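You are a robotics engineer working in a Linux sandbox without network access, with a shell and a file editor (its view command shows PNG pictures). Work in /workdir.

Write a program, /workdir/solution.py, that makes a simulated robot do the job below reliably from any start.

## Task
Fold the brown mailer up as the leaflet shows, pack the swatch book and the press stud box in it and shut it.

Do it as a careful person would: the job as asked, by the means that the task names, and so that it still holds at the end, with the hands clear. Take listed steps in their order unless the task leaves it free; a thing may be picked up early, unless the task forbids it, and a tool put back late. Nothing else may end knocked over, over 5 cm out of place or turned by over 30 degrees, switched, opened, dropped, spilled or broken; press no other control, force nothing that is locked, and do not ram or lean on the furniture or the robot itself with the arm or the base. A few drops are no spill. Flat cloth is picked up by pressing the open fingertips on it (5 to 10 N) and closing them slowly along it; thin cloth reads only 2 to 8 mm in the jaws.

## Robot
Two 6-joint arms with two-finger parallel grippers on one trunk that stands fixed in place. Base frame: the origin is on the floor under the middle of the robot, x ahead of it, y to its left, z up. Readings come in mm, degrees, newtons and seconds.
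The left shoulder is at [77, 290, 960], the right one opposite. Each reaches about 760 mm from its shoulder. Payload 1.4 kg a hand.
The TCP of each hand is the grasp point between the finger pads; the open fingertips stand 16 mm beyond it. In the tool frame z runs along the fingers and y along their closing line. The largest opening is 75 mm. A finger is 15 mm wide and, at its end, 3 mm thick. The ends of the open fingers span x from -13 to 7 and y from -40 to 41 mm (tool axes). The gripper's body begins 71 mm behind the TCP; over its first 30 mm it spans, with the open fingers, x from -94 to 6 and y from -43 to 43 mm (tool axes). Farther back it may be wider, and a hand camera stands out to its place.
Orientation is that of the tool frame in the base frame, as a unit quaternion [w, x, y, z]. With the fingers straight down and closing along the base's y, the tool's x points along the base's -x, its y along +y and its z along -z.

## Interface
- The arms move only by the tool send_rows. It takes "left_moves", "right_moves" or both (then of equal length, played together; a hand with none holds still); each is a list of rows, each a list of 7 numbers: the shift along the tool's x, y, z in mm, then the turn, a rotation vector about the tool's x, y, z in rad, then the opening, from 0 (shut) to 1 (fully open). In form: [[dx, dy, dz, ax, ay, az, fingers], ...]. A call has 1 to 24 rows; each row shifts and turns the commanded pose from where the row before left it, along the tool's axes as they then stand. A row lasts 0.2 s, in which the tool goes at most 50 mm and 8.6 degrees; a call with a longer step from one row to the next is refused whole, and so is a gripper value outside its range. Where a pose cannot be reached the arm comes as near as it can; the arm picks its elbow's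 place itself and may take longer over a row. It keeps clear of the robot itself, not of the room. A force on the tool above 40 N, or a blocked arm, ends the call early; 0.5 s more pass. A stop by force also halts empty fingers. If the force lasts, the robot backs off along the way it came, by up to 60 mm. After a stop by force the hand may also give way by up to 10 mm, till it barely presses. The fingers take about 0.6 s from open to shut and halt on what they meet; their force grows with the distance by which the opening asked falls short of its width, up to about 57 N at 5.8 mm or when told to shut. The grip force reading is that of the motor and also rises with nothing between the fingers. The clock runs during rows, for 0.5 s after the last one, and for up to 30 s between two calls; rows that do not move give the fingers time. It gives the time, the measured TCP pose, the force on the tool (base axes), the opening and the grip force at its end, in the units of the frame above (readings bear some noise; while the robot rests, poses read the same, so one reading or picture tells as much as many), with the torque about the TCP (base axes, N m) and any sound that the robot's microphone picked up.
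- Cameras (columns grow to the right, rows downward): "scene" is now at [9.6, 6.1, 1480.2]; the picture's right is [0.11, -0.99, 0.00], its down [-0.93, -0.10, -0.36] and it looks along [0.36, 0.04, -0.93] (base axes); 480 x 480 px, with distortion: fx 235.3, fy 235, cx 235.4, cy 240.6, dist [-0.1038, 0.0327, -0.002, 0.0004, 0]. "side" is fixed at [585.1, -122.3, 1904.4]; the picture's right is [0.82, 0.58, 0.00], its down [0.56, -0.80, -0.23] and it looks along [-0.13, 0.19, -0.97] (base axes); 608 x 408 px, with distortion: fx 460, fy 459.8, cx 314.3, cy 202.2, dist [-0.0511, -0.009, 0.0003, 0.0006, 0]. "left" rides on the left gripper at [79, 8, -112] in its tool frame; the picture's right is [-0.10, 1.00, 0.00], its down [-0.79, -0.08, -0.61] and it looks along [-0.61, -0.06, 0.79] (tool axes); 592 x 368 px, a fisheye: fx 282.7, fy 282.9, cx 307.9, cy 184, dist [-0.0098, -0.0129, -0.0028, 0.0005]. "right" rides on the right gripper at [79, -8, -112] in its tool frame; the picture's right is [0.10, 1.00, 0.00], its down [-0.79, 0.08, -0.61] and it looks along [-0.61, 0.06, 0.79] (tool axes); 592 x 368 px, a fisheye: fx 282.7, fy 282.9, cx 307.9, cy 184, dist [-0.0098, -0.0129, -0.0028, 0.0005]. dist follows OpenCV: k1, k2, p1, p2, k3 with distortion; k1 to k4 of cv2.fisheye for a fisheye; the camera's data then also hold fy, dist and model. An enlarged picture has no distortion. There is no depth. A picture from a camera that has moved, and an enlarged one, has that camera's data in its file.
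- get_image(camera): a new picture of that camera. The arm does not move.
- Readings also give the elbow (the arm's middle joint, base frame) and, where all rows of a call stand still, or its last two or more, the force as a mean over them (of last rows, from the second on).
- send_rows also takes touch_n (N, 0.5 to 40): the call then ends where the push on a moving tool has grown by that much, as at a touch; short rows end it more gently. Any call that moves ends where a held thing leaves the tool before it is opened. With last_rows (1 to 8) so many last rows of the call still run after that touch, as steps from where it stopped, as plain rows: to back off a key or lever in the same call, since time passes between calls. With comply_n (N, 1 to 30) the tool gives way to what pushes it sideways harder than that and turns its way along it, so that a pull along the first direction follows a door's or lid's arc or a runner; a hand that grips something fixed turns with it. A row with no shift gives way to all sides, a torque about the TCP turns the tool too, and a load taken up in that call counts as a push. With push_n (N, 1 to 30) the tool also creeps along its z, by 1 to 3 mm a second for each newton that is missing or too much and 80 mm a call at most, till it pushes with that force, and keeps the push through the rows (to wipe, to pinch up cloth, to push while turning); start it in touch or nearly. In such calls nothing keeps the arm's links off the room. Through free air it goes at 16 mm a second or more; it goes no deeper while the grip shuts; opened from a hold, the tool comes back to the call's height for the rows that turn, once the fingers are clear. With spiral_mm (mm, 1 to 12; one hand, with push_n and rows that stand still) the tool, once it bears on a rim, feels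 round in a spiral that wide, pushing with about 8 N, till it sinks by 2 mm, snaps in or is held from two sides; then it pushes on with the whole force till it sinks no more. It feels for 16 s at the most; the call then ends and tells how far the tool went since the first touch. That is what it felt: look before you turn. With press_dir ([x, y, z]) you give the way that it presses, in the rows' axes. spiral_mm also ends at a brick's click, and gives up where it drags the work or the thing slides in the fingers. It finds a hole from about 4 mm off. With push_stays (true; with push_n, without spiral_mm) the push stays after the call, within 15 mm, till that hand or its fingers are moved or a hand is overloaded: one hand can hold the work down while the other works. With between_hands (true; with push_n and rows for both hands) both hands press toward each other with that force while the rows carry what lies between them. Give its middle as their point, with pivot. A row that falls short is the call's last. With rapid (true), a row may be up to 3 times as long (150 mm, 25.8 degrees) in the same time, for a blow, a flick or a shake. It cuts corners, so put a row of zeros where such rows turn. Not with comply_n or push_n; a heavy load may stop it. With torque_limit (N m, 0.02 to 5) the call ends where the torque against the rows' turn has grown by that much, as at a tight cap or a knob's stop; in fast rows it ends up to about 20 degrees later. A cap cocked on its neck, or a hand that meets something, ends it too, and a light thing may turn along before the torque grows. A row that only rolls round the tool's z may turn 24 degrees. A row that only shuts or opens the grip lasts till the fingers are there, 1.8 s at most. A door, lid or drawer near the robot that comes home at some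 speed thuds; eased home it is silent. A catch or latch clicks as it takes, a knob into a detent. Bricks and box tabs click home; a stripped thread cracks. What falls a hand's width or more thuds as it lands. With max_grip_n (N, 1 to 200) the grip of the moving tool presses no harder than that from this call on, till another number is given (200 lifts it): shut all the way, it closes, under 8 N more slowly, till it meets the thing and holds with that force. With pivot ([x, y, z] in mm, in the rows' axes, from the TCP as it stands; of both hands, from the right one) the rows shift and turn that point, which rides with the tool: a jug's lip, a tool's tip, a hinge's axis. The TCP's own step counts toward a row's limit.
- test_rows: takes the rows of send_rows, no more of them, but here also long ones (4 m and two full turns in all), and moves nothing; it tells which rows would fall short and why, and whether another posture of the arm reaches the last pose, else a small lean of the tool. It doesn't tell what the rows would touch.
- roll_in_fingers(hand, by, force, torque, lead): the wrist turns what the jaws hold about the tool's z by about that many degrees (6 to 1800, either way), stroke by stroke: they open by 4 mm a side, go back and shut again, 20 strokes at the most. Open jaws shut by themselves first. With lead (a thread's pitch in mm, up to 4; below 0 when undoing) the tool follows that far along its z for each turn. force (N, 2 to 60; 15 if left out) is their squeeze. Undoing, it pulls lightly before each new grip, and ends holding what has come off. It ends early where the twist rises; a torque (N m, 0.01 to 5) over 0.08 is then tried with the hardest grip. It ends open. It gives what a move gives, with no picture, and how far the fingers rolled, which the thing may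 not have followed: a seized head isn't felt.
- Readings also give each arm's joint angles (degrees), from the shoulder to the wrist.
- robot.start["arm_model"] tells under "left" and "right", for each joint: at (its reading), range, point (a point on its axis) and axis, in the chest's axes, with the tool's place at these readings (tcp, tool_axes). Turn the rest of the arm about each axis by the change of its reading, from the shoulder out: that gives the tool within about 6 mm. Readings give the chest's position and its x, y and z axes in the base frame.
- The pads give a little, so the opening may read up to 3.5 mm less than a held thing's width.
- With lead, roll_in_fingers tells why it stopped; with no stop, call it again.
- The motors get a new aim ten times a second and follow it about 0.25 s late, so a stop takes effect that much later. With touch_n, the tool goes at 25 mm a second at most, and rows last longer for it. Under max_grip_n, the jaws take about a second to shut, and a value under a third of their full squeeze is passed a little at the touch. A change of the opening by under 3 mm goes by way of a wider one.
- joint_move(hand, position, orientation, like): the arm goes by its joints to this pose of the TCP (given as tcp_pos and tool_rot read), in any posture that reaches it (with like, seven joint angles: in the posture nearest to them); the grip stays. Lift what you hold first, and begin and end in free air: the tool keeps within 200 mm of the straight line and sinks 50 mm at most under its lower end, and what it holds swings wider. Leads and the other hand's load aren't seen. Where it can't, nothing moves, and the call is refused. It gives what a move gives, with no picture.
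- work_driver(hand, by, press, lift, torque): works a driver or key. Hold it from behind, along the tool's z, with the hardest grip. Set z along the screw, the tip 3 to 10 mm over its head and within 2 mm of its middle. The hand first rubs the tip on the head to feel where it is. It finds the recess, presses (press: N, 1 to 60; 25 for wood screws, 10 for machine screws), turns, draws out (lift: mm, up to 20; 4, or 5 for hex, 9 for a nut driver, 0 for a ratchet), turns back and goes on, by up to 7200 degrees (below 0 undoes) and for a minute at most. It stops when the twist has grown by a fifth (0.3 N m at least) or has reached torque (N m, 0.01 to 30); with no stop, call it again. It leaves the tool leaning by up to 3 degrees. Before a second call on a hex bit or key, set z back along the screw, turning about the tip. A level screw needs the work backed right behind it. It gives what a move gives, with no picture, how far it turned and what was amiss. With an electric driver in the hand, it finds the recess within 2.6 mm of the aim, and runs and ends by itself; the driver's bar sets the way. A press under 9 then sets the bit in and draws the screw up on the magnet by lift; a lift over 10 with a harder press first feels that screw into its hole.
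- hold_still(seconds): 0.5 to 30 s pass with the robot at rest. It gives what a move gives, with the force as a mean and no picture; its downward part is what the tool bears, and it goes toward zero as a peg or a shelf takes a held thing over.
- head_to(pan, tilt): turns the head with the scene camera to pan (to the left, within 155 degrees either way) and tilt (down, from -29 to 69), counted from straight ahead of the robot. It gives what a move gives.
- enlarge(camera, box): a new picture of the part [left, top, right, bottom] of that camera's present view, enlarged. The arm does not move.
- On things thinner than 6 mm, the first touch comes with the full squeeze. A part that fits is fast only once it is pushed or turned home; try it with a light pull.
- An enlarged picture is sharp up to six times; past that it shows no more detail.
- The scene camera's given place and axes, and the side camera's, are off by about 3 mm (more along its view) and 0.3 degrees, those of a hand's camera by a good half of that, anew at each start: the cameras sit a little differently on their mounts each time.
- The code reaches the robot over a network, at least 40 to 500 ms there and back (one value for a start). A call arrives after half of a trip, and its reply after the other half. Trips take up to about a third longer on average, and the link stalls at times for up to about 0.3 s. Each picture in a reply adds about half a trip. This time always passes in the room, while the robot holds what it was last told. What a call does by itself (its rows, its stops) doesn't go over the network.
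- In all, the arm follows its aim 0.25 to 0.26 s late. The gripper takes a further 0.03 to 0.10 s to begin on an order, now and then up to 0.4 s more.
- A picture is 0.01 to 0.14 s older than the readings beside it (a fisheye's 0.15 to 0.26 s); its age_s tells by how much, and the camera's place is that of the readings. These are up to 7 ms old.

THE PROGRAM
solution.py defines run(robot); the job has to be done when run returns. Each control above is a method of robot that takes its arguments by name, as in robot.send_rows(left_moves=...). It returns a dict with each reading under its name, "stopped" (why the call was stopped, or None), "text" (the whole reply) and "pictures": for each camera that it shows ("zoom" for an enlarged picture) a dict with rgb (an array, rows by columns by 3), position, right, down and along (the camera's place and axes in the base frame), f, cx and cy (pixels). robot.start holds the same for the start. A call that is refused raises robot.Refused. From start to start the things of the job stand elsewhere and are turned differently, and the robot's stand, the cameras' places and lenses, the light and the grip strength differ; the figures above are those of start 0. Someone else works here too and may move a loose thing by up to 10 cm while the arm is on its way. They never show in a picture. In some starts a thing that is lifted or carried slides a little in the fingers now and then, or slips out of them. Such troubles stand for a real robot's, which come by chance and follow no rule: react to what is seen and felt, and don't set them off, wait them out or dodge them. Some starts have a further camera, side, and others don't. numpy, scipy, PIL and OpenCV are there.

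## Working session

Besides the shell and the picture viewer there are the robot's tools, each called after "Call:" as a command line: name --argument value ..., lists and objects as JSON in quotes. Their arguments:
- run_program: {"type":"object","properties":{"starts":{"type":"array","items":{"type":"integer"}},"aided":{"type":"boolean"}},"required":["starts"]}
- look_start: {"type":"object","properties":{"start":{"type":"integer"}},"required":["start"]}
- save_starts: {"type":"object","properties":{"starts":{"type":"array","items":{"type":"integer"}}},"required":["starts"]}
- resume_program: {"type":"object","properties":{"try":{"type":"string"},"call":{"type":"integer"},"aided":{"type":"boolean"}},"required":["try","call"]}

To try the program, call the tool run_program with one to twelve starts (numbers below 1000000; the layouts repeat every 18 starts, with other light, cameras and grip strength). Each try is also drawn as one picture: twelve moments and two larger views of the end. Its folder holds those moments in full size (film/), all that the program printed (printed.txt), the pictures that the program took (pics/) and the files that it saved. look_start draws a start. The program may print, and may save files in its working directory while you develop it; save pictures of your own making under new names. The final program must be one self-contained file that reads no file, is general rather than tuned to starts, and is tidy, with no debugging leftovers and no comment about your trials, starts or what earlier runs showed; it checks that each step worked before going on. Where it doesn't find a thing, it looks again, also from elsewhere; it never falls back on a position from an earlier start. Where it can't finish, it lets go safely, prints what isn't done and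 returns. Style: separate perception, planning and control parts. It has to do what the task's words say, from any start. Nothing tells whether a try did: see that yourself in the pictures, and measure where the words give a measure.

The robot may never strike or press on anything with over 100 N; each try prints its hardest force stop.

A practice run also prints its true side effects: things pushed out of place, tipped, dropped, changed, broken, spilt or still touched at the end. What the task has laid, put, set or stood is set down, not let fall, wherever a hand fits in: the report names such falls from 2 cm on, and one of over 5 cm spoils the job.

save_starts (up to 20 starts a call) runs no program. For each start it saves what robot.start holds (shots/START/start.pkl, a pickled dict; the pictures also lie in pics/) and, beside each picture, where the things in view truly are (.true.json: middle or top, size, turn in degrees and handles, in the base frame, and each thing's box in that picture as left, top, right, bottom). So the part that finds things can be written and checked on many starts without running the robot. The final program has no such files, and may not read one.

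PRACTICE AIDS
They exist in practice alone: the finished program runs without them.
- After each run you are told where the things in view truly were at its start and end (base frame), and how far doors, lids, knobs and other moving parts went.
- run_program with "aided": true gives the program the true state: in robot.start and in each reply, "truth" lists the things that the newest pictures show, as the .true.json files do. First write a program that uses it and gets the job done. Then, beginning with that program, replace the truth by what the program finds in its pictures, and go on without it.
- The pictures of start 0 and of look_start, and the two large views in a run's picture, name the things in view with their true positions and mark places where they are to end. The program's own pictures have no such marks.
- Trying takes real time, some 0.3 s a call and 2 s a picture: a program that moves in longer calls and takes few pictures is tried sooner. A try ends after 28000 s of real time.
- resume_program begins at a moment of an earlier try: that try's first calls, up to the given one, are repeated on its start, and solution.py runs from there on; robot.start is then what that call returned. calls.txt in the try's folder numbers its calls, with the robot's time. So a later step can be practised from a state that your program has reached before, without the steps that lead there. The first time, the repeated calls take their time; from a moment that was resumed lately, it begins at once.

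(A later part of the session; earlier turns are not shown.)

```bash
cd /workdir && cat src/a_model.py src/d_ctl.py
```

```text
"""Folds a roll-end mailer with two arms, packs two things in it and shuts it.

Units are mm, degrees and newtons.  The mailer's own frame has its origin on
the table under the middle of the floor panel, X toward the lid, Y to the left
and Z up.
"""
import cv2
import numpy as np
from scipy.optimize import least_squares, minimize
from scipy.spatial.transform import Rotation


class Failure(Exception):
    """A step of the job could not be done."""


# =============================================================================
# Models: geometry, the arms and the mailer
# =============================================================================

EX, EY, EZ = np.eye(3)
SIDE = {"left": 1, "right": -1}
TABLE_Z = 740.0


def vec(*values):
    return np.array(values, float)


def unit(v):
    return v / (np.linalg.norm(v, axis=-1, keepdims=True) + 1e-12)


def cos(angle):
    return np.cos(np.radians(angle))


def sin(angle):
    return np.sin(np.radians(angle))


def atan2(y, x):
    return np.degrees(np.arctan2(y, x))


def wrap(angle, period=360.0):
    return (angle + period / 2) % period - period / 2


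def rx(angle):
    c, s = cos(angle), sin(angle)
    return np.array([[1, 0, 0], [0, c, -s], [0, s, c]])


def ry(angle):
    c, s = cos(angle), sin(angle)
    return np.array([[c, 0, s], [0, 1, 0], [-s, 0, c]])


def rz(angle):
    c, s = cos(angle), sin(angle)
    return np.array([[c, -s, 0], [s, c, 0], [0, 0, 1]])


def from_rotvec(v):
    return cv2.Rodrigues(np.radians(np.asarray(v, float)))[0]


def to_rotvec(R):
    return np.degrees(Rotation.from_matrix(R).as_rotvec())


class Pose:
    """A rigid placement: `a @ b` chains two, `a(points)` maps points."""

    def __init__(self, p=(0, 0, 0), R=None):
        self.p = np.asarray(p, float)
        self.R = np.eye(3) if R is None else R

    def __matmul__(self, other):
        return Pose(self(other.p), self.R @ other.R)

    def __call__(self, points):
        return np.asarray(points, float) @ self.R.T + self.p

    def inv(self):
        return Pose(-self.R.T @ self.p, self.R.T)

    def nudged(self, x):
        """Shifted by x[:3] and turned on the spot by x[3:], in outer axes."""
        return Pose(self.p + x[:3], from_rotvec(x[3:6]) @ self.R)

    def minus(self, other):
        return np.r_[self.p - other.p, to_rotvec(self.R @ other.R.T)]

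    def shifted(self, by):
        return Pose(self.p + by, self.R)

    @property
    def heading(self):
        return atan2(self.R[1, 0], self.R[0, 0])


def on_table(x, y, heading):
    return Pose((x, y, TABLE_Z), rz(heading))


def turn_about(point, R):
    point = np.asarray(point, float)
    return Pose(point - R @ point, R)


# ---- arms -------------------------------------------------------------------

JOINT_LOW = vec(-148, -88, 2, -88, 2, -118)
JOINT_HIGH = vec(173, 118, 175, 88, 178, 118)
UPPER_ARM, FOREARM, WRIST = 264.0, vec(-60, 0, 245), 74.0
WRIST_TO_TCP = vec(44, 0, 166.3)
TIP = vec(0, 0, 16)
FULL_OPENING = 75.0
SERVO_GIVE = np.degrees(1 / vec(80, 80, 80, 10, 10, 10))   # degrees per N m, seen in the readings
LINK_GIVE = vec(0.05, 0.05, 0.07, 0.65, 0.6, 0.5)          # degrees per N m, not seen in them


def arm_base(hand):
    return vec(60, 300 * SIDE[hand], 960)


def arm_chain(hand, q):
    """Points on the six joint axes, the axes, and the tool's pose."""
    s = SIDE[hand]
    R1 = rz(-s * q[0])
    R2 = R1 @ ry(q[1])
    R3 = R2 @ ry(q[2])
    R4 = R3 @ ry(q[3])
    R6 = R4 @ rx(-s * (q[4] - 90)) @ rz(-s * q[5])
    points = np.cumsum([arm_base(hand), 20 * R1[:, 0], UPPER_ARM * R2[:, 2], R3 @ FOREARM,
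                        WRIST * R4[:, 2], np.zeros(3)], axis=0)
    axes = np.array([-s * EZ, R1[:, 1], R1[:, 1], R1[:, 1], -s * R4[:, 0], -s * R6[:, 2]])
    return points, axes, Pose(points[5] + R6 @ WRIST_TO_TCP, R6)


def forward(hand, q):
    return arm_chain(hand, q)[2]


def inverse(hand, pose):
    """Joint angles for a tool pose, and how far inside the arm's limits it lies."""
    s = SIDE[hand]
    w = pose.p - pose.R @ WRIST_TO_TCP - arm_base(hand)
    azimuth = atan2(w[1], w[0])
    M = rz(-azimuth) @ pose.R
    swing = np.degrees(np.arcsin(np.clip(-M[1, 2], -1, 1)))
    pitch = atan2(M[0, 2], M[2, 2]) % 360
    roll = atan2(M[1, 0], M[1, 1])
    r = np.hypot(w[0], w[1]) - 20 - WRIST * sin(pitch)
    z = w[2] - WRIST * cos(pitch)
    fore = np.linalg.norm(FOREARM)
    bend = np.degrees(np.arccos(np.clip((r * r + z * z - UPPER_ARM ** 2 - fore ** 2) / (2 * UPPER_ARM * fore), -1, 1)))
    shoulder = atan2(r, z) - atan2(fore * sin(bend), UPPER_ARM + fore * cos(bend))
    elbow = bend + atan2(-FOREARM[0], FOREARM[2])
    q = vec(-s * azimuth, shoulder, elbow, pitch - shoulder - elbow, 90 - s * swing, -s * roll)
    return q, min((q - JOINT_LOW).min(), (JOINT_HIGH - q).min(), (UPPER_ARM + fore - np.hypot(r, z)) / 2)


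def weight_torques(hand, q):
    points, axes, tool = arm_chain(hand, q)
    centres = np.array([(points[1] + points[2]) / 2, (points[2] + points[3]) / 2, points[4], points[5],
                        tool((-40, 0, -90))])
    weights = -9.81 * vec(1.47, 0.98, 0.47, 0.4, 0.6)
    levers = np.array([(weights[max(j - 1, 0):, None] * (centres[max(j - 1, 0):] - points[j])).sum(0)
                       for j in range(6)])
    return (axes[:, 0] * levers[:, 1] - axes[:, 1] * levers[:, 0]) / 1000


def push_torques(hand, q, force, at=TIP):
    points, axes, tool = arm_chain(hand, q)
    return np.cross(axes, tool(at) - points) @ force / 1000


class ArmErrors:
    """Maps joint readings to the true poses of the tool and of its camera.

    The parameters are the joints' zero offsets, the error of the arm's
    mounting and the error of the camera's mounting.
    """

    EXPECTED = np.r_[np.zeros(6), 0, 0, 5, 0, -0.9, 0, np.zeros(6)]
    SPREAD = np.r_[1, 1, 1, 3, 3, 3, 8, 8, 8, 0.4, 0.4, 1, 1.8, 1.8, 1.8, 0.2, 0.2, 0.2]
    WORK_CENTRE = vec(400, 0, 800)

    def __init__(self, hand, params=None):
        self.hand = hand
        self.params = self.EXPECTED if params is None else params
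        self.stand = turn_about(self.WORK_CENTRE, from_rotvec(self.params[9:12])).shifted(self.params[6:9])
        s = SIDE[hand]
        self.camera = Pose((79, 7.8 * s, -112.2), rz(5.6 * s) @ ry(-37.7) @ rz(90)).nudged(self.params[12:])

    def tool(self, q, slack=0.0, force=None):
        """`slack` is the way the first joint last turned; `force` is what the tool exerts."""
        torque = weight_torques(self.hand, q)
        if force is not None:
            torque = torque - push_torques(self.hand, q, force)
        play = vec(0, 0.02, 0.02, 0.08, 0.08, 0) * np.tanh(torque / 0.05)
        play[0] = -0.14 * slack
        return self.stand @ forward(self.hand, q + self.params[:6] + LINK_GIVE * torque + play)

    def joints(self, pose, force=None):
        """Joint readings that put the tool at a true pose, and their margin to the limits."""
        q, margin = inverse(self.hand, self.stand.inv() @ pose)
        torque = weight_torques(self.hand, q)
        if force is not None:
            torque = torque - push_torques(self.hand, q, force)
        play = vec(0, 0.02, 0.02, 0.08, 0.08, 0) * np.tanh(torque / 0.05)
        q = q - self.params[:6] - LINK_GIVE * torque - play
        return q, min(margin + 2, (q - JOINT_LOW).min(), (JOINT_HIGH - q).min())


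def tool_axes(yaw, lean=0.0, toward=0.0):
    """Fingers down with their sloping edge facing `yaw`, then pointed `lean` degrees toward `toward`."""
    return rz(toward) @ ry(-lean) @ rz(yaw - toward) @ np.diag([-1.0, 1.0, -1.0])


def tool_at(point, R, at=TIP):
    """The tool pose that has its own point `at` on `point`."""
    return Pose(np.asarray(point, float) - R @ at, R)


# ---- mailer -----------------------------------------------------------------

CARD = 2.9
HALF_OUTLINE = [
    (-120.3, 0), (-120.3, 11.5), (-120.3, 100.3), (-118.3, 100.5), (-116.5, 129), (-102, 155.2), (-66, 155.2),
    (-62, 151.5), (-60.5, 152), (-60.5, 164.5), (-56.7, 165), (-53.5, 230.7), (-44, 230.7), (-41, 233.4),
    (-22, 233.4), (-19, 230.7), (19, 230.7), (22, 233.4), (41, 233.4), (44, 230.7), (53.5, 230.7), (56.7, 165),
    (60.5, 164.5), (60.5, 152), (62, 151.5), (66, 155.2), (102, 155.2), (116.5, 129), (118.3, 100.5), (121.5, 95),
    (124.5, 103), (130, 113), (142, 125.5), (154, 134.5), (171, 144.7), (209.5, 144.7), (228.5, 93), (234.5, 92.5),
    (235.5, 88), (268, 88), (276.5, 86.3), (283.5, 81.5), (288.3, 74.5), (290, 66), (290, 0)]
OUTLINE = np.array(HALF_OUTLINE + [(x, -y) for x, y in HALF_OUTLINE[-2:0:-1]], float)


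def edge_samples(polygon, step=6.0):
    """Points along a flat polygon's longer edges, and the outward normals there."""
    polygon = np.asarray(polygon, float)
    following = np.roll(polygon, -1, axis=0)
    winding = np.sign((polygon[:, 0] * following[:, 1] - polygon[:, 1] * following[:, 0]).sum())
    points, normals = [], []
    for a, b in zip(polygon, following):
        length = np.linalg.norm(b - a)
        if length < 8:
            continue
        along = (b - a) / length
        count = max(1, int((length - 4) / step))
        for distance in 2 + (np.arange(count) + 0.5) * (length - 4) / count:
            points.append([*(a + along * distance), 0])
            normals.append([winding * along[1], -winding * along[0], 0])
    return np.array(points), np.array(normals)


# =============================================================================
# Control
# =============================================================================

JOINT_LAG = vec(0.2, 0.75, 0.35, 0.35, 0.35, 0.35)    # degrees by which friction holds a joint back
JOINT_SAG = vec(0, 0.2, 0, 0.1, 0, 0)
NO_FORCE = np.zeros(3)


class Aim:
    """What a hand is to do at one moment: its true pose, the force it exerts, its opening in mm."""

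    def __init__(self, pose, force=NO_FORCE, opening=None):
        self.pose, self.force, self.opening = pose, np.asarray(force, float), opening

    def toward(self, other, share):
        turn = from_rotvec(to_rotvec(other.pose.R @ self.pose.R.T) * share)
        tip = self.pose(TIP) + (other.pose(TIP) - self.pose(TIP)) * share
        return Aim(tool_at(tip, turn @ self.pose.R), self.force + (other.force - self.force) * share, other.opening)


class Arm:
    """Turns aims into rows, making up for the arm's errors, softness and friction."""

    def __init__(self, hand, rig):
        self.hand, self.side, self.rig = hand, SIDE[hand], rig
        self.errors = ArmErrors(hand)
        self.way = np.zeros(6)
        self.command = self.read_pose()
        self.goal_joints = self.read_joints()
        self.aim = Aim(self.errors.tool(self.goal_joints), opening=self.width)

    def reading(self, name):
        return self.rig.readings[f"{self.hand}_{name}"]

    def read_pose(self):
        return Pose(self.reading("tcp_pos"), Rotation.from_quat(np.roll(self.reading("tool_rot"), -1)).as_matrix())

    def read_joints(self):
        """Joint angles that agree with the TCP reading, which is the finer of the two."""
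        by_joints = forward(self.hand, np.delete(self.reading("joint angles"), 2))
        pose = self.read_pose()
        return inverse(self.hand, pose.nudged(by_joints.minus(pose) * (0, 0, 0, 0.5, 0.5, 0.5)))[0]

    @property
    def width(self):
        return float(self.reading("width"))

    @property
    def force(self):
        """What the tool exerts."""
        readings = self.rig.readings
        return -vec(*readings.get(f"{self.hand}_mean force", readings[f"{self.hand}_contact_force"]))

    @property
    def pose(self):
        force = self.force
        return self.errors.tool(self.read_joints(), self.way[0], force if np.linalg.norm(force) > 2.5 else None)

    @property
    def tip(self):
        return self.pose(TIP)

    def command_for(self, aim):
        q, margin = self.errors.joints(aim.pose, aim.force)
        if margin < -3:
            raise Failure(f"the {self.hand} arm does not reach {aim.pose.p.round()}")
        self.way = np.clip(self.way + (q - self.goal_joints) / 0.15, -1, 1)
        self.goal_joints = q
        self.aim = Aim(aim.pose, aim.force, self.aim.opening if aim.opening is None else aim.opening)
        q = q + JOINT_LAG * self.way - JOINT_SAG + SERVO_GIVE * push_torques(self.hand, q, aim.force)
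        q = np.clip(q, JOINT_LOW + 1, JOINT_HIGH - 1)
        q[2] = max(q[2], 24.0)
        return forward(self.hand, q)

    def row_to(self, command):
        step = command.minus(self.command)
        row = [*(step[:3] @ self.command.R), *np.radians(step[3:] @ self.command.R), self.aim.opening / FULL_OPENING]
        self.command = command
        return [float(value) for value in row[:6]] + [float(np.clip(row[6], 0, 1))]


class Rig:
    """The robot: its two arms, its cameras and its latest readings."""

    def __init__(self, robot):
        self.robot = robot
        self.readings = robot.start
        self.left, self.right = Arm("left", self), Arm("right", self)
        self.arms = (self.left, self.right)
        self.heard = ""

    def call(self, name, **arguments):
        reply = getattr(self.robot, name)(**arguments)
        if "left_tcp_pos" in reply:
            self.readings = reply
            self.heard += reply["text"]
        return reply

    def picture(self, camera):
        return self.call("get_image", camera=camera)["pictures"][camera]

    def play(self, paths, rest=0):
        """Plays one aim a row for each arm in `paths`, then `rest` still rows."""
        rows = {arm: [] for arm in paths}
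        for i in range(max(map(len, paths.values())) + rest):
            ends = {arm: Aim(arm.command_for(path[min(i, len(path) - 1)])) for arm, path in paths.items()}
            steps = [ends[arm].pose.minus(arm.command) for arm in paths]
            parts = 1 + int(max(max(np.linalg.norm(s[:3]) / 46, np.linalg.norm(s[3:]) / 8.3) for s in steps))
            for arm in paths:
                start = Aim(arm.command)
                rows[arm] += [arm.row_to(start.toward(ends[arm], (k + 1) / parts).pose) for k in range(parts)]
        count = len(next(iter(rows.values())))
        for part in np.array_split(np.arange(count), (count + 23) // 24):
            reply = self.call("send_rows", **{f"{arm.hand}_moves": [rows[arm][i] for i in part] for arm in rows})
            if reply["stopped"]:
                raise Failure(f"a move was stopped: {reply['stopped']}")

    def move(self, aims, speed=12.0, turn=5.0, rest=0):
        """Moves arms in step along straight lines through their lists of aims, at most `speed` mm a row."""
        paths = {arm: [] for arm in aims}
        last = {arm: arm.aim for arm in aims}
        for i in range(max(map(len, aims.values()))):
            ends = {arm: way[min(i, len(way) - 1)] for arm, way in aims.items()}
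            count = 1 + int(max(max(np.linalg.norm(ends[arm].pose(TIP) - last[arm].pose(TIP)) / speed,
                                    np.linalg.norm(ends[arm].pose.minus(last[arm].pose)[3:]) / turn,
                                    np.linalg.norm(ends[arm].force - last[arm].force) / 2.5) for arm in aims))
            for arm in aims:
                paths[arm] += [last[arm].toward(ends[arm], (k + 1) / count) for k in range(count)]
            last = ends
        self.play(paths, rest)

    def swing(self, aims, rest=0):
        """Moves arms through free air to their aims, evenly in their joints."""
        ends = {arm: arm.errors.joints(aim.pose)[0] for arm, aim in aims.items()}
        count = 2 + int(max(max(np.abs(ends[arm] - arm.goal_joints).max() / 7,
                                np.linalg.norm(aims[arm].pose.p - arm.aim.pose.p) / 35) for arm in aims))
        self.play({arm: [Aim(arm.errors.tool(q), opening=aim.opening)
                         for q in np.linspace(arm.goal_joints, ends[arm], count + 1)[1:-1]] + [aim]
                   for arm, aim in aims.items()}, rest)

    def rebase(self, arm):
        """Makes the robot's own commanded pose known again; the hand has to be in free air."""
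        pose = arm.read_pose()
        self.call("joint_move", hand=arm.hand, position=pose.p.tolist(),
                  orientation=np.roll(Rotation.from_matrix(pose.R).as_quat(), 1).tolist(),
                  like=list(arm.reading("joint angles")))
        arm.command = pose
        arm.goal_joints = inverse(arm.hand, pose)[0]
        arm.aim = Aim(arm.errors.tool(arm.goal_joints), opening=arm.aim.opening)


class Job:
    def __init__(self, robot):
        self.rig = Rig(robot)
        self.left, self.right = self.rig.arms
        self.scene = None
        self.box = None

    def park(self, *arms):
        self.rig.swing({arm: Aim(tool_at((270, 390 * arm.side, 940), tool_axes(0)), opening=0) for arm in arms})

    def close_up(self, points):
        """An enlarged scene picture that holds the given points."""
        pixels = self.scene.project(points)
        middle = (pixels.min(0) + pixels.max(0)) / 2
        half = max(np.ptp(pixels, axis=0).max() / 2, 38)
        box = np.clip(np.r_[middle - half, middle + half], 0, self.scene.rgb.shape[0] - 1)
        reply = self.rig.call("enlarge", camera="scene", box=[int(v) for v in box])
        return View(reply["pictures"]["zoom"], self.scene.pose)

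    def survey(self):
        self.rig.call("head_to", pan=0, tilt=60)
        self.park(*self.rig.arms)
        for arm in self.rig.arms:
            self.rig.rebase(arm)
        self.scene = View(self.rig.picture("scene"))
        rough, score = search_blank(self.scene)
        view = self.close_up(rough(np.c_[OUTLINE, np.zeros(len(OUTLINE))]))
        level = fit_blank(view, rough, (20, 20, 0.01, 0.001, 0.001, 5), (20, 10, 5, 3))[0]
        seen, _, agreeing = fit_blank(view, level, (5, 5, 5, 0.3, 0.3, 1), (3, 3))
        self.box = on_table(*seen.p[:2], seen.heading)
        self.scene.pose = self.box @ seen.inv() @ self.scene.pose

    def calibrate(self, arm):
        shots = []
        target = self.box((40, 20 * arm.side, 0))
        azimuth = atan2(*(target - arm_base(arm.hand))[1::-1])
        for roll, lean, toward, distance in ((-90, 25, 0, 290), (-55, 30, -90, 270), (-20, 0, 0, 250), (0, 30, 0, 330),
                                             (30, 30, 90, 280), (60, 15, 180, 250), (95, 25, 30, 300), (90, 15, -90, 240)):
            R = tool_axes(azimuth + roll * arm.side, lean, azimuth + toward * arm.side)
            pose = tool_at(target, R, arm.errors.camera((0, 0, distance)))
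            pose = pose.shifted(EZ * max(0, TABLE_Z + 75 - pose.p[2]))
            if arm.errors.joints(pose)[1] > 4:
                self.rig.swing({arm: Aim(pose, opening=0)}, rest=2)
                shots.append((arm.read_joints(), arm.way[0], self.rig.picture(arm.hand)))
        arm.errors, agreeing = fit_arm_errors(arm.hand, shots, self.box)
        arm.aim.pose = arm.errors.tool(arm.goal_joints)
        say('cal', len(shots), agreeing, arm.errors.params)
        self.park(arm)
```

```bash
cd /workdir && cat src/b_see.py src/y_exp.py src/z_dev.py tools/build.py tools/dry.py tools/last.sh tools/log.py; cat exp/e5.py exp/e12.py
```

```text
# =============================================================================
# Perception
# =============================================================================

class View:
    """A picture with its camera's model and pose."""

    def __init__(self, picture, pose=None):
        self.data = picture
        self.rgb = np.asarray(picture["rgb"], np.float32)
        if pose is None:
            axes = np.column_stack([picture["right"], picture["down"], picture["along"]])
            pose = Pose(picture["position"], Rotation.from_matrix(axes).as_matrix())
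        self.pose = pose

    def project(self, points, pose=None):
        local = (pose or self.pose).inv()(points)
        x, y, z = local[..., 0], local[..., 1], local[..., 2]
        data = self.data
        if data.get("model") == "fisheye":
            r = np.hypot(x, y) + 1e-9
            t = np.minimum(np.arctan2(r, z), 1.5)
            k, t2 = data["dist"], t * t
            gain = t * (1 + t2 * (k[0] + t2 * (k[1] + t2 * (k[2] + t2 * k[3])))) / r
            x, y = x * gain, y * gain
        else:
            z = np.maximum(z, 1.0)
            x, y = x / z, y / z
            if data.get("dist") is not None:
                k1, k2, p1, p2, k3 = data["dist"]
                r2 = x * x + y * y
                gain = 1 + r2 * (k1 + r2 * (k2 + r2 * k3))
                x, y = (x * gain + 2 * p1 * x * y + p2 * (r2 + 2 * x * x),
                        y * gain + p1 * (r2 + 2 * y * y) + 2 * p2 * x * y)
        return np.stack([x * data["f"] + data["cx"], y * data.get("fy", data["f"]) + data["cy"]], -1)

    def shows(self, pixels, border=3):
        rows, columns = self.rgb.shape[:2]
        return np.all((pixels >= border) & (pixels <= (columns - 1 - border, rows - 1 - border)), axis=-1)


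def sample(image, pixels):
    pixels = pixels.astype(np.float32)
    return cv2.remap(image, pixels[..., 0], pixels[..., 1], cv2.INTER_LINEAR, borderMode=cv2.BORDER_REPLICATE)


def warmth(rgb):
    """High on brown card, near zero on grey, below zero on blue; shadows change it little."""
    return (rgb[..., 0] - rgb[..., 2]) / (rgb.mean(-1) + 12)


def redness(rgb):
    """Near zero on card and on grey, high on red-brown."""
    return (rgb[..., 0] - 2 * rgb[..., 1] + rgb[..., 2]) / (rgb.mean(-1) + 12)


def image_normals(view, points, normals, tangents, pose=None):
    """Pixels of edge points, and the unit directions across the edges in the picture."""
    pixels = view.project(points, pose)
    along = view.project(points + tangents, pose) - pixels
    across = unit(np.stack([along[:, 1], -along[:, 0]], 1))
    outward = ((view.project(points + normals, pose) - pixels) * across).sum(1)
    return pixels, across * np.where(outward < 0, -1, 1)[:, None]


def card_edge_offsets(view, pixels, across, reach):
    """How far along `across` the card gives way to the table, and where that was found at all."""
    light = view.rgb.mean(-1)
    steps = np.arange(-reach - 3, reach + 3.01, 0.25)
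    lines = pixels[:, None] + steps[None, :, None] * across[:, None]
    warm = sample(cv2.GaussianBlur(warmth(view.rgb), (0, 0), 0.7), lines)
    lit = sample(light, lines)
    plausible = (lit[:, :-24] > 35) & (lit[:, 24:] > 0.45 * lit[:, :-24]) & (warm[:, :-24] - warm[:, 24:] > 0.22)
    score = np.where(plausible, warm[:, 6:-18] - warm[:, 18:-6], 0)
    best = score.argmax(1)
    found = (score.max(1) > 0.13) & (best > 0) & (best < score.shape[1] - 1) & view.shows(pixels)
    rough = steps[best + 12]
    fine = rough[:, None] + np.arange(-3, 3.01, 0.5)
    colours = sample(view.rgb, pixels[:, None] + fine[..., None] * across[:, None])
    card, ground = colours[:, :2].mean(1), colours[:, -2:].mean(1)
    only_card = card - ground * ((card * ground).sum(1) / ((ground * ground).sum(1) + 1))[:, None]
    share = (colours * only_card[:, None]).sum(2) / ((card * only_card).sum(1) + 1e-3)[:, None]
    return rough + np.clip((share[:, 2:-2].mean(1) - 0.5) * 4.5, -1, 1), found


def robust_step(jacobian, offsets, prior, x, reach):
    """One outlier-proof Gauss-Newton step toward measured edge offsets."""
    step = np.zeros(len(x))
    for i in range(8):
        left = offsets - jacobian @ step
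        weight = 1 / (1 + (left / max(0.5, reach * 0.7 ** i / 2)) ** 2) ** 2
        information = jacobian.T @ (jacobian * weight[:, None])
        step = np.linalg.solve(information + prior, jacobian.T @ (weight * offsets) - prior @ x)
    return step, information, int((np.abs(offsets - jacobian @ step) < 0.8).sum())


def fit_blank(view, blank, spread, reaches):
    """Fits the flat blank's outline to a view.

    Returns the blank's pose, the information on its six nudges, and the count of edge points that agree.
    """
    flat, flat_normals = edge_samples(OUTLINE)
    faces_camera = ((blank.inv()(view.pose.p) - flat) * flat_normals).sum(1) > 0
    flat[:, 2] = np.where(faces_camera, 0.5, CARD)
    x = np.zeros(6)
    for reach in reaches:
        pose = blank.nudged(x)
        normals = flat_normals @ pose.R.T
        pixels, across = image_normals(view, pose(flat), normals, np.cross(EZ, normals))
        offsets, found = card_edge_offsets(view, pixels, across, reach)
        jacobian = np.stack([((view.project(blank.nudged(x + 0.01 * e)(flat)) - pixels) * across).sum(1) / 0.01
                             for e in np.eye(6)], 1)
        prior = np.diag(1 / np.square(spread)) * (reach / 3) ** 2 * (2 if reach > 10 else 0.1)
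        step, information, agreeing = robust_step(jacobian[found], offsets[found], prior, x, reach)
        x = x + step
    return blank.nudged(x), information, agreeing


def top_view(view, xs, ys, z):
    """The picture laid out on a level plane, rows along x and columns along y, and what of it is in view."""
    grid = np.stack(np.meshgrid(xs, ys, [z], indexing="ij"), -1)[:, :, 0]
    pixels = view.project(grid)
    return sample(view.rgb, pixels), view.shows(pixels)


def search_blank(view, cell=5.0):
    """The rough pose of the flat blank anywhere on the table, and how well it matches (1 is perfect)."""
    xs, ys = np.arange(-160, 1000, cell), np.arange(-760, 760, cell)
    rgb, shown = top_view(view, xs, ys, TABLE_Z)
    warm = warmth(rgb)
    middle = warm[np.ix_((xs > 280) & (xs < 720), np.abs(ys) < 400)]
    grey, brown = np.percentile(middle, (25, 93))
    card = np.clip((warm - grey) / max(brown - grey, 0.25), 0, 1) * (redness(rgb) < 0.22) * shown
    half = int(330 / cell)
    best = (-1, None)
    for heading in range(-180, 180, 4):
        corners = OUTLINE @ rz(heading)[:2, :2].T / cell + half
        inside = cv2.fillPoly(np.zeros((2 * half + 1,) * 2, np.float32), [np.int32(corners[:, ::-1] * 16)], 1, shift=4)
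        rim = cv2.dilate(inside, np.ones((9, 9))) - inside
        score = cv2.matchTemplate(card.astype(np.float32), inside / inside.sum() - rim / rim.sum(), cv2.TM_CCORR)
        row, column = np.unravel_index(score.argmax(), score.shape)
        if score[row, column] > best[0]:
            best = (score[row, column], on_table(xs[row + half], ys[column + half], heading))
    return best[1], best[0]


def fingertip_pixel(view, near):
    """The end of a dark fingertip against a plain bright ground, or None."""
    u0, v0 = np.round(near).astype(int) - (22, 18)
    patch = cv2.resize(view.rgb[v0:v0 + 36, u0:u0 + 44].mean(-1), None, fx=4, fy=4, interpolation=cv2.INTER_CUBIC)
    dark, bright = np.percentile(patch[-24:], 8), np.median(patch[:60])
    if bright < 1.8 * dark or np.percentile(patch[:20], 3) < 0.7 * bright:
        return None
    labels = cv2.connectedComponents((patch < (dark + bright) / 2).astype(np.uint8))[1]
    v, u = np.nonzero(labels == np.bincount(labels[-1], minlength=2)[1:].argmax() + 1)
    if not len(v):
        return None
    return vec(u0 + (u[v < v.min() + 12].mean() + 0.5) / 4 - 0.5, v0 + v.min() / 4 - 0.5)


def fit_arm_errors(hand, shots, blank):
    """Calibrates an arm from (joint readings, slack, picture) shots of the flat blank, fingers shut.

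    Returns the errors and the count of shots that agree with them.
    """
    errors = ArmErrors(hand)
    corner = vec(6.2, 0, 16)
    tips = [fingertip_pixel(view, view.project(corner))
            for view in (View(picture, errors.camera) for _, _, picture in shots)]
    tips = [tip for tip in tips if tip is not None]
    lens = View(shots[0][2])
    wobble = np.diag(np.square([0.5, 0.5, 0.4, 0.12, 0.12, 0.12]))
    sightings = {}

    def misfit(guess, i):
        in_camera, whiten = sightings[i]
        return whiten @ (guess.tool(*shots[i][:2]) @ guess.camera @ in_camera).minus(blank)

    def residuals(params):
        guess = ArmErrors(hand, params)
        parts = [(params - guess.EXPECTED) / guess.SPREAD] + [misfit(guess, i) for i in sightings]
        if tips:
            parts.append((lens.project(corner, guess.camera) - np.median(tips, axis=0)) / 0.4)
        return np.concatenate(parts)

    for again in (False, True):
        for i, (q, slack, picture) in enumerate(shots):
            view = View(picture, errors.tool(q, slack) @ errors.camera)
            reaches = (8, 5, 3, 3) if again else (40, 30, 20, 12, 8, 5, 3, 3)
            seen, information, agreeing = fit_blank(view, blank, (25, 25, 15, 4, 4, 4), reaches)
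            sightings.pop(i, None)
            if agreeing > 80:
                doubt = np.linalg.inv(information / 0.4 ** 2 + 1e-3 * np.eye(6)) + wobble
                sightings[i] = (view.pose.inv() @ seen, np.linalg.cholesky(np.linalg.inv(doubt)).T)
            if i == len(shots) - 1 or (not again and len(sightings) <= 2):
                errors = ArmErrors(hand, least_squares(residuals, errors.params, loss="soft_l1", f_scale=2.5,
                                                       x_scale=errors.SPREAD, ftol=1e-4).x)
    return errors, sum(np.linalg.norm(misfit(errors, i)) < 8 for i in sightings)



# ---- experiment helpers ----
MIRROR=np.diag([1.,-1,1])
def A(p,Rm,f=(0,0,0),g=None,at=TIP): return Aim(tool_at(p,Rm,vec(*at)),vec(*f),g)
def placed(job,arm,a):
    M=np.diag([1.,arm.side,1])
    return Aim(job.box@Pose(M@a.pose.p,M@a.pose.R@M),job.box.R@M@a.force,a.opening)
def go(job,arm,*aims,**k): job.rig.move({arm:[placed(job,arm,a) for a in aims]},**k)
def sw(job,arm,a): job.rig.swing({arm:placed(job,arm,a)})
def W(job,arm,l='',t=.5): job.rig.call('hold_still',seconds=t);where(job,arm,l)
def ip(x,*pairs): return np.interp(x,pairs[::2],pairs[1::2])
def refit(job,guess):
    if DRY: job.box=guess;return
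    view=job.close_up(guess(np.c_[OUTLINE,np.zeros(len(OUTLINE))]))
    b,_,n=fit_blank(view,guess,(20,20,.01,.001,.001,5),(30,20,10,5,3,3));job.box=on_table(*b.p[:2],b.heading);say('box',job.box.p,job.box.heading,n)
def hold(job,arm,x,y,f=26,H=tool_axes(-105,35,-105)):
    sw(job,arm,A((x,y,75),H,g=0));go(job,arm,A((x,y,14),H));go(job,arm,A((x,y,7),H),A((x,y,7),H,(0,0,-f)),speed=4)
def unhold(job,arm,h=70):
    p=arm.aim.pose;job.rig.move({arm:[Aim(p),Aim(p.shifted(h*EZ))]})
def brace(job,arm,f): job.rig.move({arm:[Aim(arm.aim.pose,job.box.R@(vec(*f)*(1,arm.side,1)))]})

# ---- development harness ----
import pickle, base64, zlib, traceback, sys, io
np.set_printoptions(precision=1, suppress=True, linewidth=200, legacy='1.25')
DRY=False;_OUT=None;_SEEN=set()
def say(*a):
    print(*[round(float(x),2) if isinstance(x,(float,np.floating)) else x for x in a],file=_OUT,flush=True)
class Spy:
    def __init__(s,robot,n): s._r=robot;s.start=robot.start;s.Refused=robot.Refused;s.n=n;s.log=[];s.keys=set(robot.start)|{'taken','truth','left_mean force','right_mean force'}
    def __getattr__(s,name):
        def f(**k):
            s.n+=1
            r=getattr(s._r,name)(**k)
            s.log.append((s.n,name,k,{a:b for a,b in r.items()}))
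            ex={a:r[a] for a in r if a not in s.keys and 'allow a turn' not in a and 'of its own' not in a}
            odd=[l for l in r['text'].split('\n') if ':' not in l and name not in('enlarge','get_image')]
            if ex or r['stopped'] or odd: say('  #',s.n,name,r['stopped'],ex,odd)
            return r
        return f
class _P(pickle.Pickler):
    def persistent_id(s,o):
        if isinstance(o,Spy): return 'robot'
        if isinstance(o,type) and globals().get(o.__name__) is o and o.__name__!='Rotation': return o.__name__
        if isinstance(o,np.ndarray) and o.size>50000: return o.shape
def dumps(o): b=io.BytesIO();_P(b).dump(o);return b.getvalue()
def loads(b,spy=None):
    class U(pickle.Unpickler):
        def persistent_load(s,i): return spy if i=='robot' else np.zeros(i,'f') if isinstance(i,tuple) else globals()[i]
    return U(io.BytesIO(b)).load()
def checkpoint(job,name):
    n=job.rig.robot.n;open(f'ck_{name}.pkl','wb').write(pickle.dumps((n,dumps(job))));say('== CK',name,'call',n,'t',job.rig.readings['time_s'])
ABBR={'front wall':'F','back wall':'B','lid':'lid','tuck flap':'tuck'}
for _n in('left','right'):
    for _a,_b in(('front ear','fe'),('back ear','be'),('outer wall','o'),('wall top','t'),('inner wall','i'),('lid wing','w')): ABBR[_n+' '+_a]=_n[0].upper()+_b
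def peek(job,label,pt=(30,0,30),half=170,cam='side'):
    """enlarged picture of a fixed camera, prints true state if aided"""
    if cam=='scene': v=job.scene
    elif cam=='side': v=job._side
    if cam in SIDE: r=job.rig.call('get_image',camera=cam)
    else:
        if v is None: return
        P=job.box(pt);c=v.project(P);b=half*v.data['f']/v.pose.inv()(P)[2];H,W=v.rgb.shape[:2]
        r=job.rig.call('enlarge',camera=cam,box=[int(x) for x in np.clip(np.r_[c-b,c+b],0,[W,H,W,H])])
    a={};s=''
    for t in r.get('truth') or []:
        if 'moves' in t: a[ABBR[t['name'][13:]]]=t['now']
        if t['name']=='brown mailer': s=f"box d{job.box.inv()(t['centre']).round()} a{wrap(t['yaw']+90-job.box.heading):.0f} t{t['tilt']}"
    say('[%d]'%job.rig.robot.n,label,s,' '.join(f'{k}={v:.0f}' for k,v in sorted(a.items()) if abs(v)>.9))
    im=list(r['pictures'].values())[0]['rgb'];cv2.imwrite('pk_%03d_%s.jpg'%(job.rig.robot.n,label.replace(' ','_')),im[...,::-1])
    return a
def where(job,arm,label=''):
    b=job.box;say('   ',arm.hand[0],label,'tip',b.inv()(arm.tip),'err',(arm.tip-arm.aim.pose(TIP))@b.R,'F',arm.force@b.R,'w',arm.width)
def run(robot):
    global _OUT
    _OUT=open('out.txt','w');spy=Spy(robot,0)
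    try:
        if STATE:
            spy.n,b=pickle.loads(zlib.decompress(base64.b64decode(STATE)));job=loads(b,spy)
            if 'left_tcp_pos' in robot.start: job.rig.readings=robot.start
            spy.keys|=set(job.rig.readings)
        else:
            job=Job(spy);p=robot.start['pictures'].get('side');job._side=View(p) if p else None
        experiment(job)
    except Exception:
        say(traceback.format_exc()[-900:])
    pickle.dump([(n,a,k,{x:({c:{u:w for u,w in p.items() if u!='rgb'} for c,p in y.items()} if x=='pictures' else y) for x,y in r.items()}) for n,a,k,r in spy.log],open('log.pkl','wb'))
#!/usr/bin/env python3
"""build.py exp_file [run ckname]  -> solution.py (dev build)"""
import sys,glob,zlib,base64,pickle
src=''.join(open(f).read() for f in sorted(glob.glob('/workdir/src/[a-z]_*.py')))
st=''
if len(sys.argv)>2:
    run=glob.glob(f'/workdir/runs/{sys.argv[2]}*')[0];b=open(f'{run}/ck_{sys.argv[3]}.pkl','rb').read();print('resume',run.split('/')[-1],'call',pickle.loads(b)[0]);st=base64.b64encode(zlib.compress(b)).decode()
code=src+f'\nSTATE="{st}"\n'+open(sys.argv[1]).read()
compile(code,'solution.py','exec');open('/workdir/solution.py','w').write(code)
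#!/usr/bin/env python3
"""dry.py exp [run ck]: margins and clearances of an experiment's moves"""
import sys,glob,pickle,inspect
from scipy.spatial import cKDTree
exec(''.join(open(f).read() for f in sorted(glob.glob('/workdir/src/[a-z]_*.py'))))
exec(compile(open(sys.argv[1]).read(),'exp','exec'))
def grid(a,b,st=9): return np.stack(np.meshgrid(*[np.linspace(u,v,2+int(abs(v-u)/st)) for u,v in zip(a,b)]),-1).reshape(-1,3)
def tube(a,b,r):
    a,b=vec(*a),vec(*b);d=unit(b-a);u=unit(np.cross(d,(.3,.5,.8)));v=np.cross(d,u);t=np.arange(0,360,20)
    return (np.linspace(a,b,2+int(np.linalg.norm(b-a)/12))[:,None]+r*(cos(t)[:,None]*u+sin(t)[:,None]*v)).reshape(-1,3)
def cloud(arm,pose=None):
    pose=pose or arm.aim.pose
    g=arm.aim.opening;s=arm.side;P=[]
    for z in np.arange(16,-72,-5):
        for k in(1,-1): P.append(grid((ip(-z,-16,-6,40,-58,55,-95),k*g/2,z),(6,k*min(45,g/2+ip(-z,-16,3,18,7,55,22)),z),6))
    P+=[grid((-97,-45,-101),(7,45,-71)),tube((-44,0,-101),(-44,0,-200),30),grid((68,8*s-15,-135),(98,8*s+15,-105)),tube((0,0,-115),(75,8*s,-120),5)]
    pts,ax,_=arm_chain(arm.hand,inverse(arm.hand,pose)[0])
    return np.vstack([pose(np.vstack(P)),tube(pts[4],pts[4]+ax[4]*s*95,30),tube(pts[4],pts[3],36),tube(pts[3],pts[2],32)])
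def play(self,paths,rest=0):
    m=99;hc=hh=999;lo=999;n=max(map(len,paths.values()));wq=None;jump=0;plate=999
    for i in range(n):
        for arm,p in paths.items():
            a=p[min(i,len(p)-1)];q,mm=arm.errors.joints(a.pose,a.force);jump=max(jump,np.abs(q-arm.goal_joints).max());arm.goal_joints=q;arm.command=forward(arm.hand,q+SERVO_GIVE*push_torques(arm.hand,q,a.force))
            if mm<m: m=mm;wq=q
            arm.aim=Aim(a.pose,a.force,arm.aim.opening if a.opening is None else a.opening)
        C={a:cloud(a) for a in self.arms}
        hh=min(hh,cKDTree(C[self.left]).query(C[self.right],distance_upper_bound=99)[0].min(),99);lo=min(lo,*[C[a][:,2].min()-740 for a in paths])
        hc=min(hc,cKDTree(cloud(self.left,self.left.command)).query(cloud(self.right,self.right.command),distance_upper_bound=99)[0].min(),99)
        plate=min(plate,*[np.hypot(np.maximum(C[a][:,0]-170,0),np.maximum(abs(C[a][:,2]-870)-20,0)).min() for a in paths])
    ln=[f.lineno for f in inspect.stack() if f.filename=='exp'];self.T+=(n+rest)*.2+.8*((n+rest+23)//24)
    if m<8 or hh<15 or hc<20 or lo<-1.5 or jump>14 or plate<25: print(ln,[a.hand[0] for a in paths],'margin %.0f'%m,wq.round(),'hands %.0f cmd %.0f low %.0f jump %.0f plate %.0f'%(hh,hc,lo,jump,plate))
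Rig.play=play;Rig.T=0;Rig.call=lambda *a,**k:{'text':''}
Arm.pose=property(lambda s:s.aim.pose)
peek=where=checkpoint=lambda *a,**k:{}
DRY=True
n,b=pickle.load(open(glob.glob(f'/workdir/runs/{sys.argv[2]}*')[0]+f'/ck_{sys.argv[3]}.pkl','rb'));job=loads(b)
experiment(job);print('dry ok, time',round(job.rig.T))
#!/bin/bash
# last.sh [cols scale [filter]] : print out.txt of newest run and montage its peeks
cd /workdir; R=$(ls -dt runs/*|head -1); echo $R $(date +%T); sed 's/  */ /g' $R/out.txt
F=$(ls $R/pk_*.jpg 2>/dev/null | grep -E "${3:-.}"); [ -n "$F" ] && tools/mont.py pics/m.png ${1:-4} ${2:-0.6} $F
#!/usr/bin/env python3
import pickle,sys,glob
L=pickle.load(open(glob.glob(f'/workdir/runs/{sys.argv[1]}*')[0]+'/log.pkl','rb'))
for n,a,k,r in L:
    if int(sys.argv[2])<=n<=int(sys.argv[3]) and 'left_tcp_pos' in r: print(n,a[:4],r['time_s'],*[(r[h+'_tcp_pos'],r.get(h+'_mean force',r[h+'_contact_force'])) for h in('left','right')])
def experiment(job):
    rig=job.rig;L,R=rig.arms
    B=job.box
    def A(p,Rm,f=(0,0,0),g=None,at=TIP): return Aim(B@tool_at(p,Rm,at),B.R@vec(*f),g)
    def W(l=''): rig.call('hold_still',seconds=0.5);where(job,R,l)
    RL=tool_axes(-90,20,-90);rig.move({L:[A((0,40,3),RL),A((0,40,30),RL)]})
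    RL=tool_axes(-90,35,-90);rig.move({L:[A((0,50,30),RL),A((0,50,6),RL),A((0,50,6),RL,(0,0,-18))]})
    g=60;fa=vec(6,31.5,16);fb=vec(6,-31.5,16);mid=vec(6,0,16)
    def O(yaw,roll,lean): return rz(yaw)@ry(-roll)@tool_axes(-90,lean,90)
    e=-233.4
    rig.swing({R:A((31.5,e-12,40),O(12,-2,0),g=g,at=fa)})
    rig.move({R:[A((31.5,e-8,8),O(12,-2,0),at=fa)]})
    rig.move({R:[A((31.5,e-8,0),O(12,-2,0),(0,0,-1),at=fa),A((31.5,e,0),O(12,-2,0),(0,2,-1.5),at=fa),A((31.5,e,0),O(12,-2,0),(0,4.5,-1.5),at=fa)]},speed=4)
    W('touch')
    rig.move({R:[A((31.5,e,13),O(12,11,0),(0,4,.3),at=fa)]},speed=2.5,turn=2.5)
    W('lift');peek(job,'lift',(0,-130,30),130)
    rig.move({R:[A((31.5,e,13),O(0,11,0),(0,4,.3),at=fa),A((-31.5,e,1),O(-6,11,0),(0,4,.3),at=fb)]},speed=2.5,turn=4)
    W('swap');peek(job,'swap',(0,-130,30),130)
    rig.move({R:[A((-31.5,e+6,10),O(-6,0,30),(0,2,.5),at=fb),A((0,e+8,10),O(0,0,30),(0,1,.5),at=mid)]},speed=2.5,turn=4)
    W('lean');peek(job,'lean',(0,-130,30),130)
    rig.move({R:[A((0,-205,35),O(0,0,45),(0,0,0),at=mid)]},speed=5)
    W('in');peek(job,'in',(0,-130,30),130)
    checkpoint(job,'under')
    def arc(th,r=52): return A((0,-103.3-r*cos(th)-1.5*sin(th),1.4+r*sin(th)),O(0,0,42),at=mid)
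    rig.move({R:[A((0,-170,25),O(0,0,42),at=mid)]},speed=6)
    for th in (35,60,90,120):
        rig.move({R:[arc(t) for t in range(max(20,th-40),th+1,5)]},speed=6);W(f'b{th}');peek(job,f'bend{th}',(0,-130,30),130)
        rig.move({R:[arc(t) for t in range(th,max(10,th-55),-10)]},speed=10);W(f'r{th}');peek(job,f'rel{th}',(0,-130,30),130)
    rig.call('hold_still',seconds=15);peek(job,'wait',(0,-130,30),130)
    checkpoint(job,'a')
def experiment(job):
    rig=job.rig;L,R=rig.arms
    def ang(*n):
        r=rig.call('enlarge',camera='scene',box=BOX);d={ABBR[t['name'][13:]]:t['now'] for t in r['truth'] if 'moves' in t};return [d.get(k) for k in n]
    for Wk,Hd,tests in((R,L,(('Rfe',-86,1,6),('Rbe',86,1.6,6),('F',0,1.3,10))),(L,R,(('Lfe',-86,2.2,6),('Lbe',86,1.3,8)))):
      hold(job,Hd,10,0,18,tool_axes(-25,50,-115))
      c=job.scene.project(job.box((-20,100*Wk.side,0)));BOX=[int(v) for v in np.r_[c-45,c+45]]
      for nm,X,dl,P in tests:
        if nm=='F': h,o,ln,yaw,at,ft=vec(-59,62,1.4),-EX,61.3,-90,(0,3,16),3.1;brace(job,Hd,(-4.5,0,-18))
        else: h,o,ln,yaw,at,ft=vec(X,100,1.4),EY,55,0,(0,-3,16),1
        tw=atan2(-o[1],-o[0])
        def ear(th):
            out=o*cos(th)+EZ*sin(th);n=EZ*cos(th)-o*sin(th)
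            return A(h+ln*out-1.4*n,tool_axes(yaw,min(1+th*dl,45 if nm!='F' else 32),tw),-P*out+n*ft*min(1,th/8),at=at)
        E=tool_axes(yaw,1,tw);e=h+ln*o-1.4*EZ
        sw(job,Wk,A(e+11*o+80*EZ,E,g=0,at=at));go(job,Wk,A(e+8*o+8*EZ,E,at=at))
        go(job,Wk,A(e+6*o,E,(0,0,-1),at=at),A(e,E,-1.5*o-1.5*EZ,at=at),A(e,E,-P*o-1.5*EZ,at=at),speed=4,rest=3);say(nm,dl,P)
        for th in (8,16,24,32,40):
            go(job,Wk,ear(th-4),ear(th),speed=3,turn=3,rest=3)
            a=ang(nm)[0];p=job.box.inv()(Wk.pose(vec(*at)*(1,Wk.side,1)))*(1,Wk.side,1)-h;say(' ',th,a,'r',p@o*cos(a)+p[2]*sin(a),'n',p[2]*cos(a)-p@o*sin(a),Wk.force)
            if a<th*.5: break
        p=Wk.aim.pose;rig.move({Wk:[Aim(p),Aim(p.shifted(job.box.R@(o*(1,Wk.side,1))*25))]});say('  rest',ang(nm))
        rig.move({Wk:[Aim(Wk.aim.pose.shifted(50*EZ))]})
      unhold(job,Hd);job.park(L,R)
```

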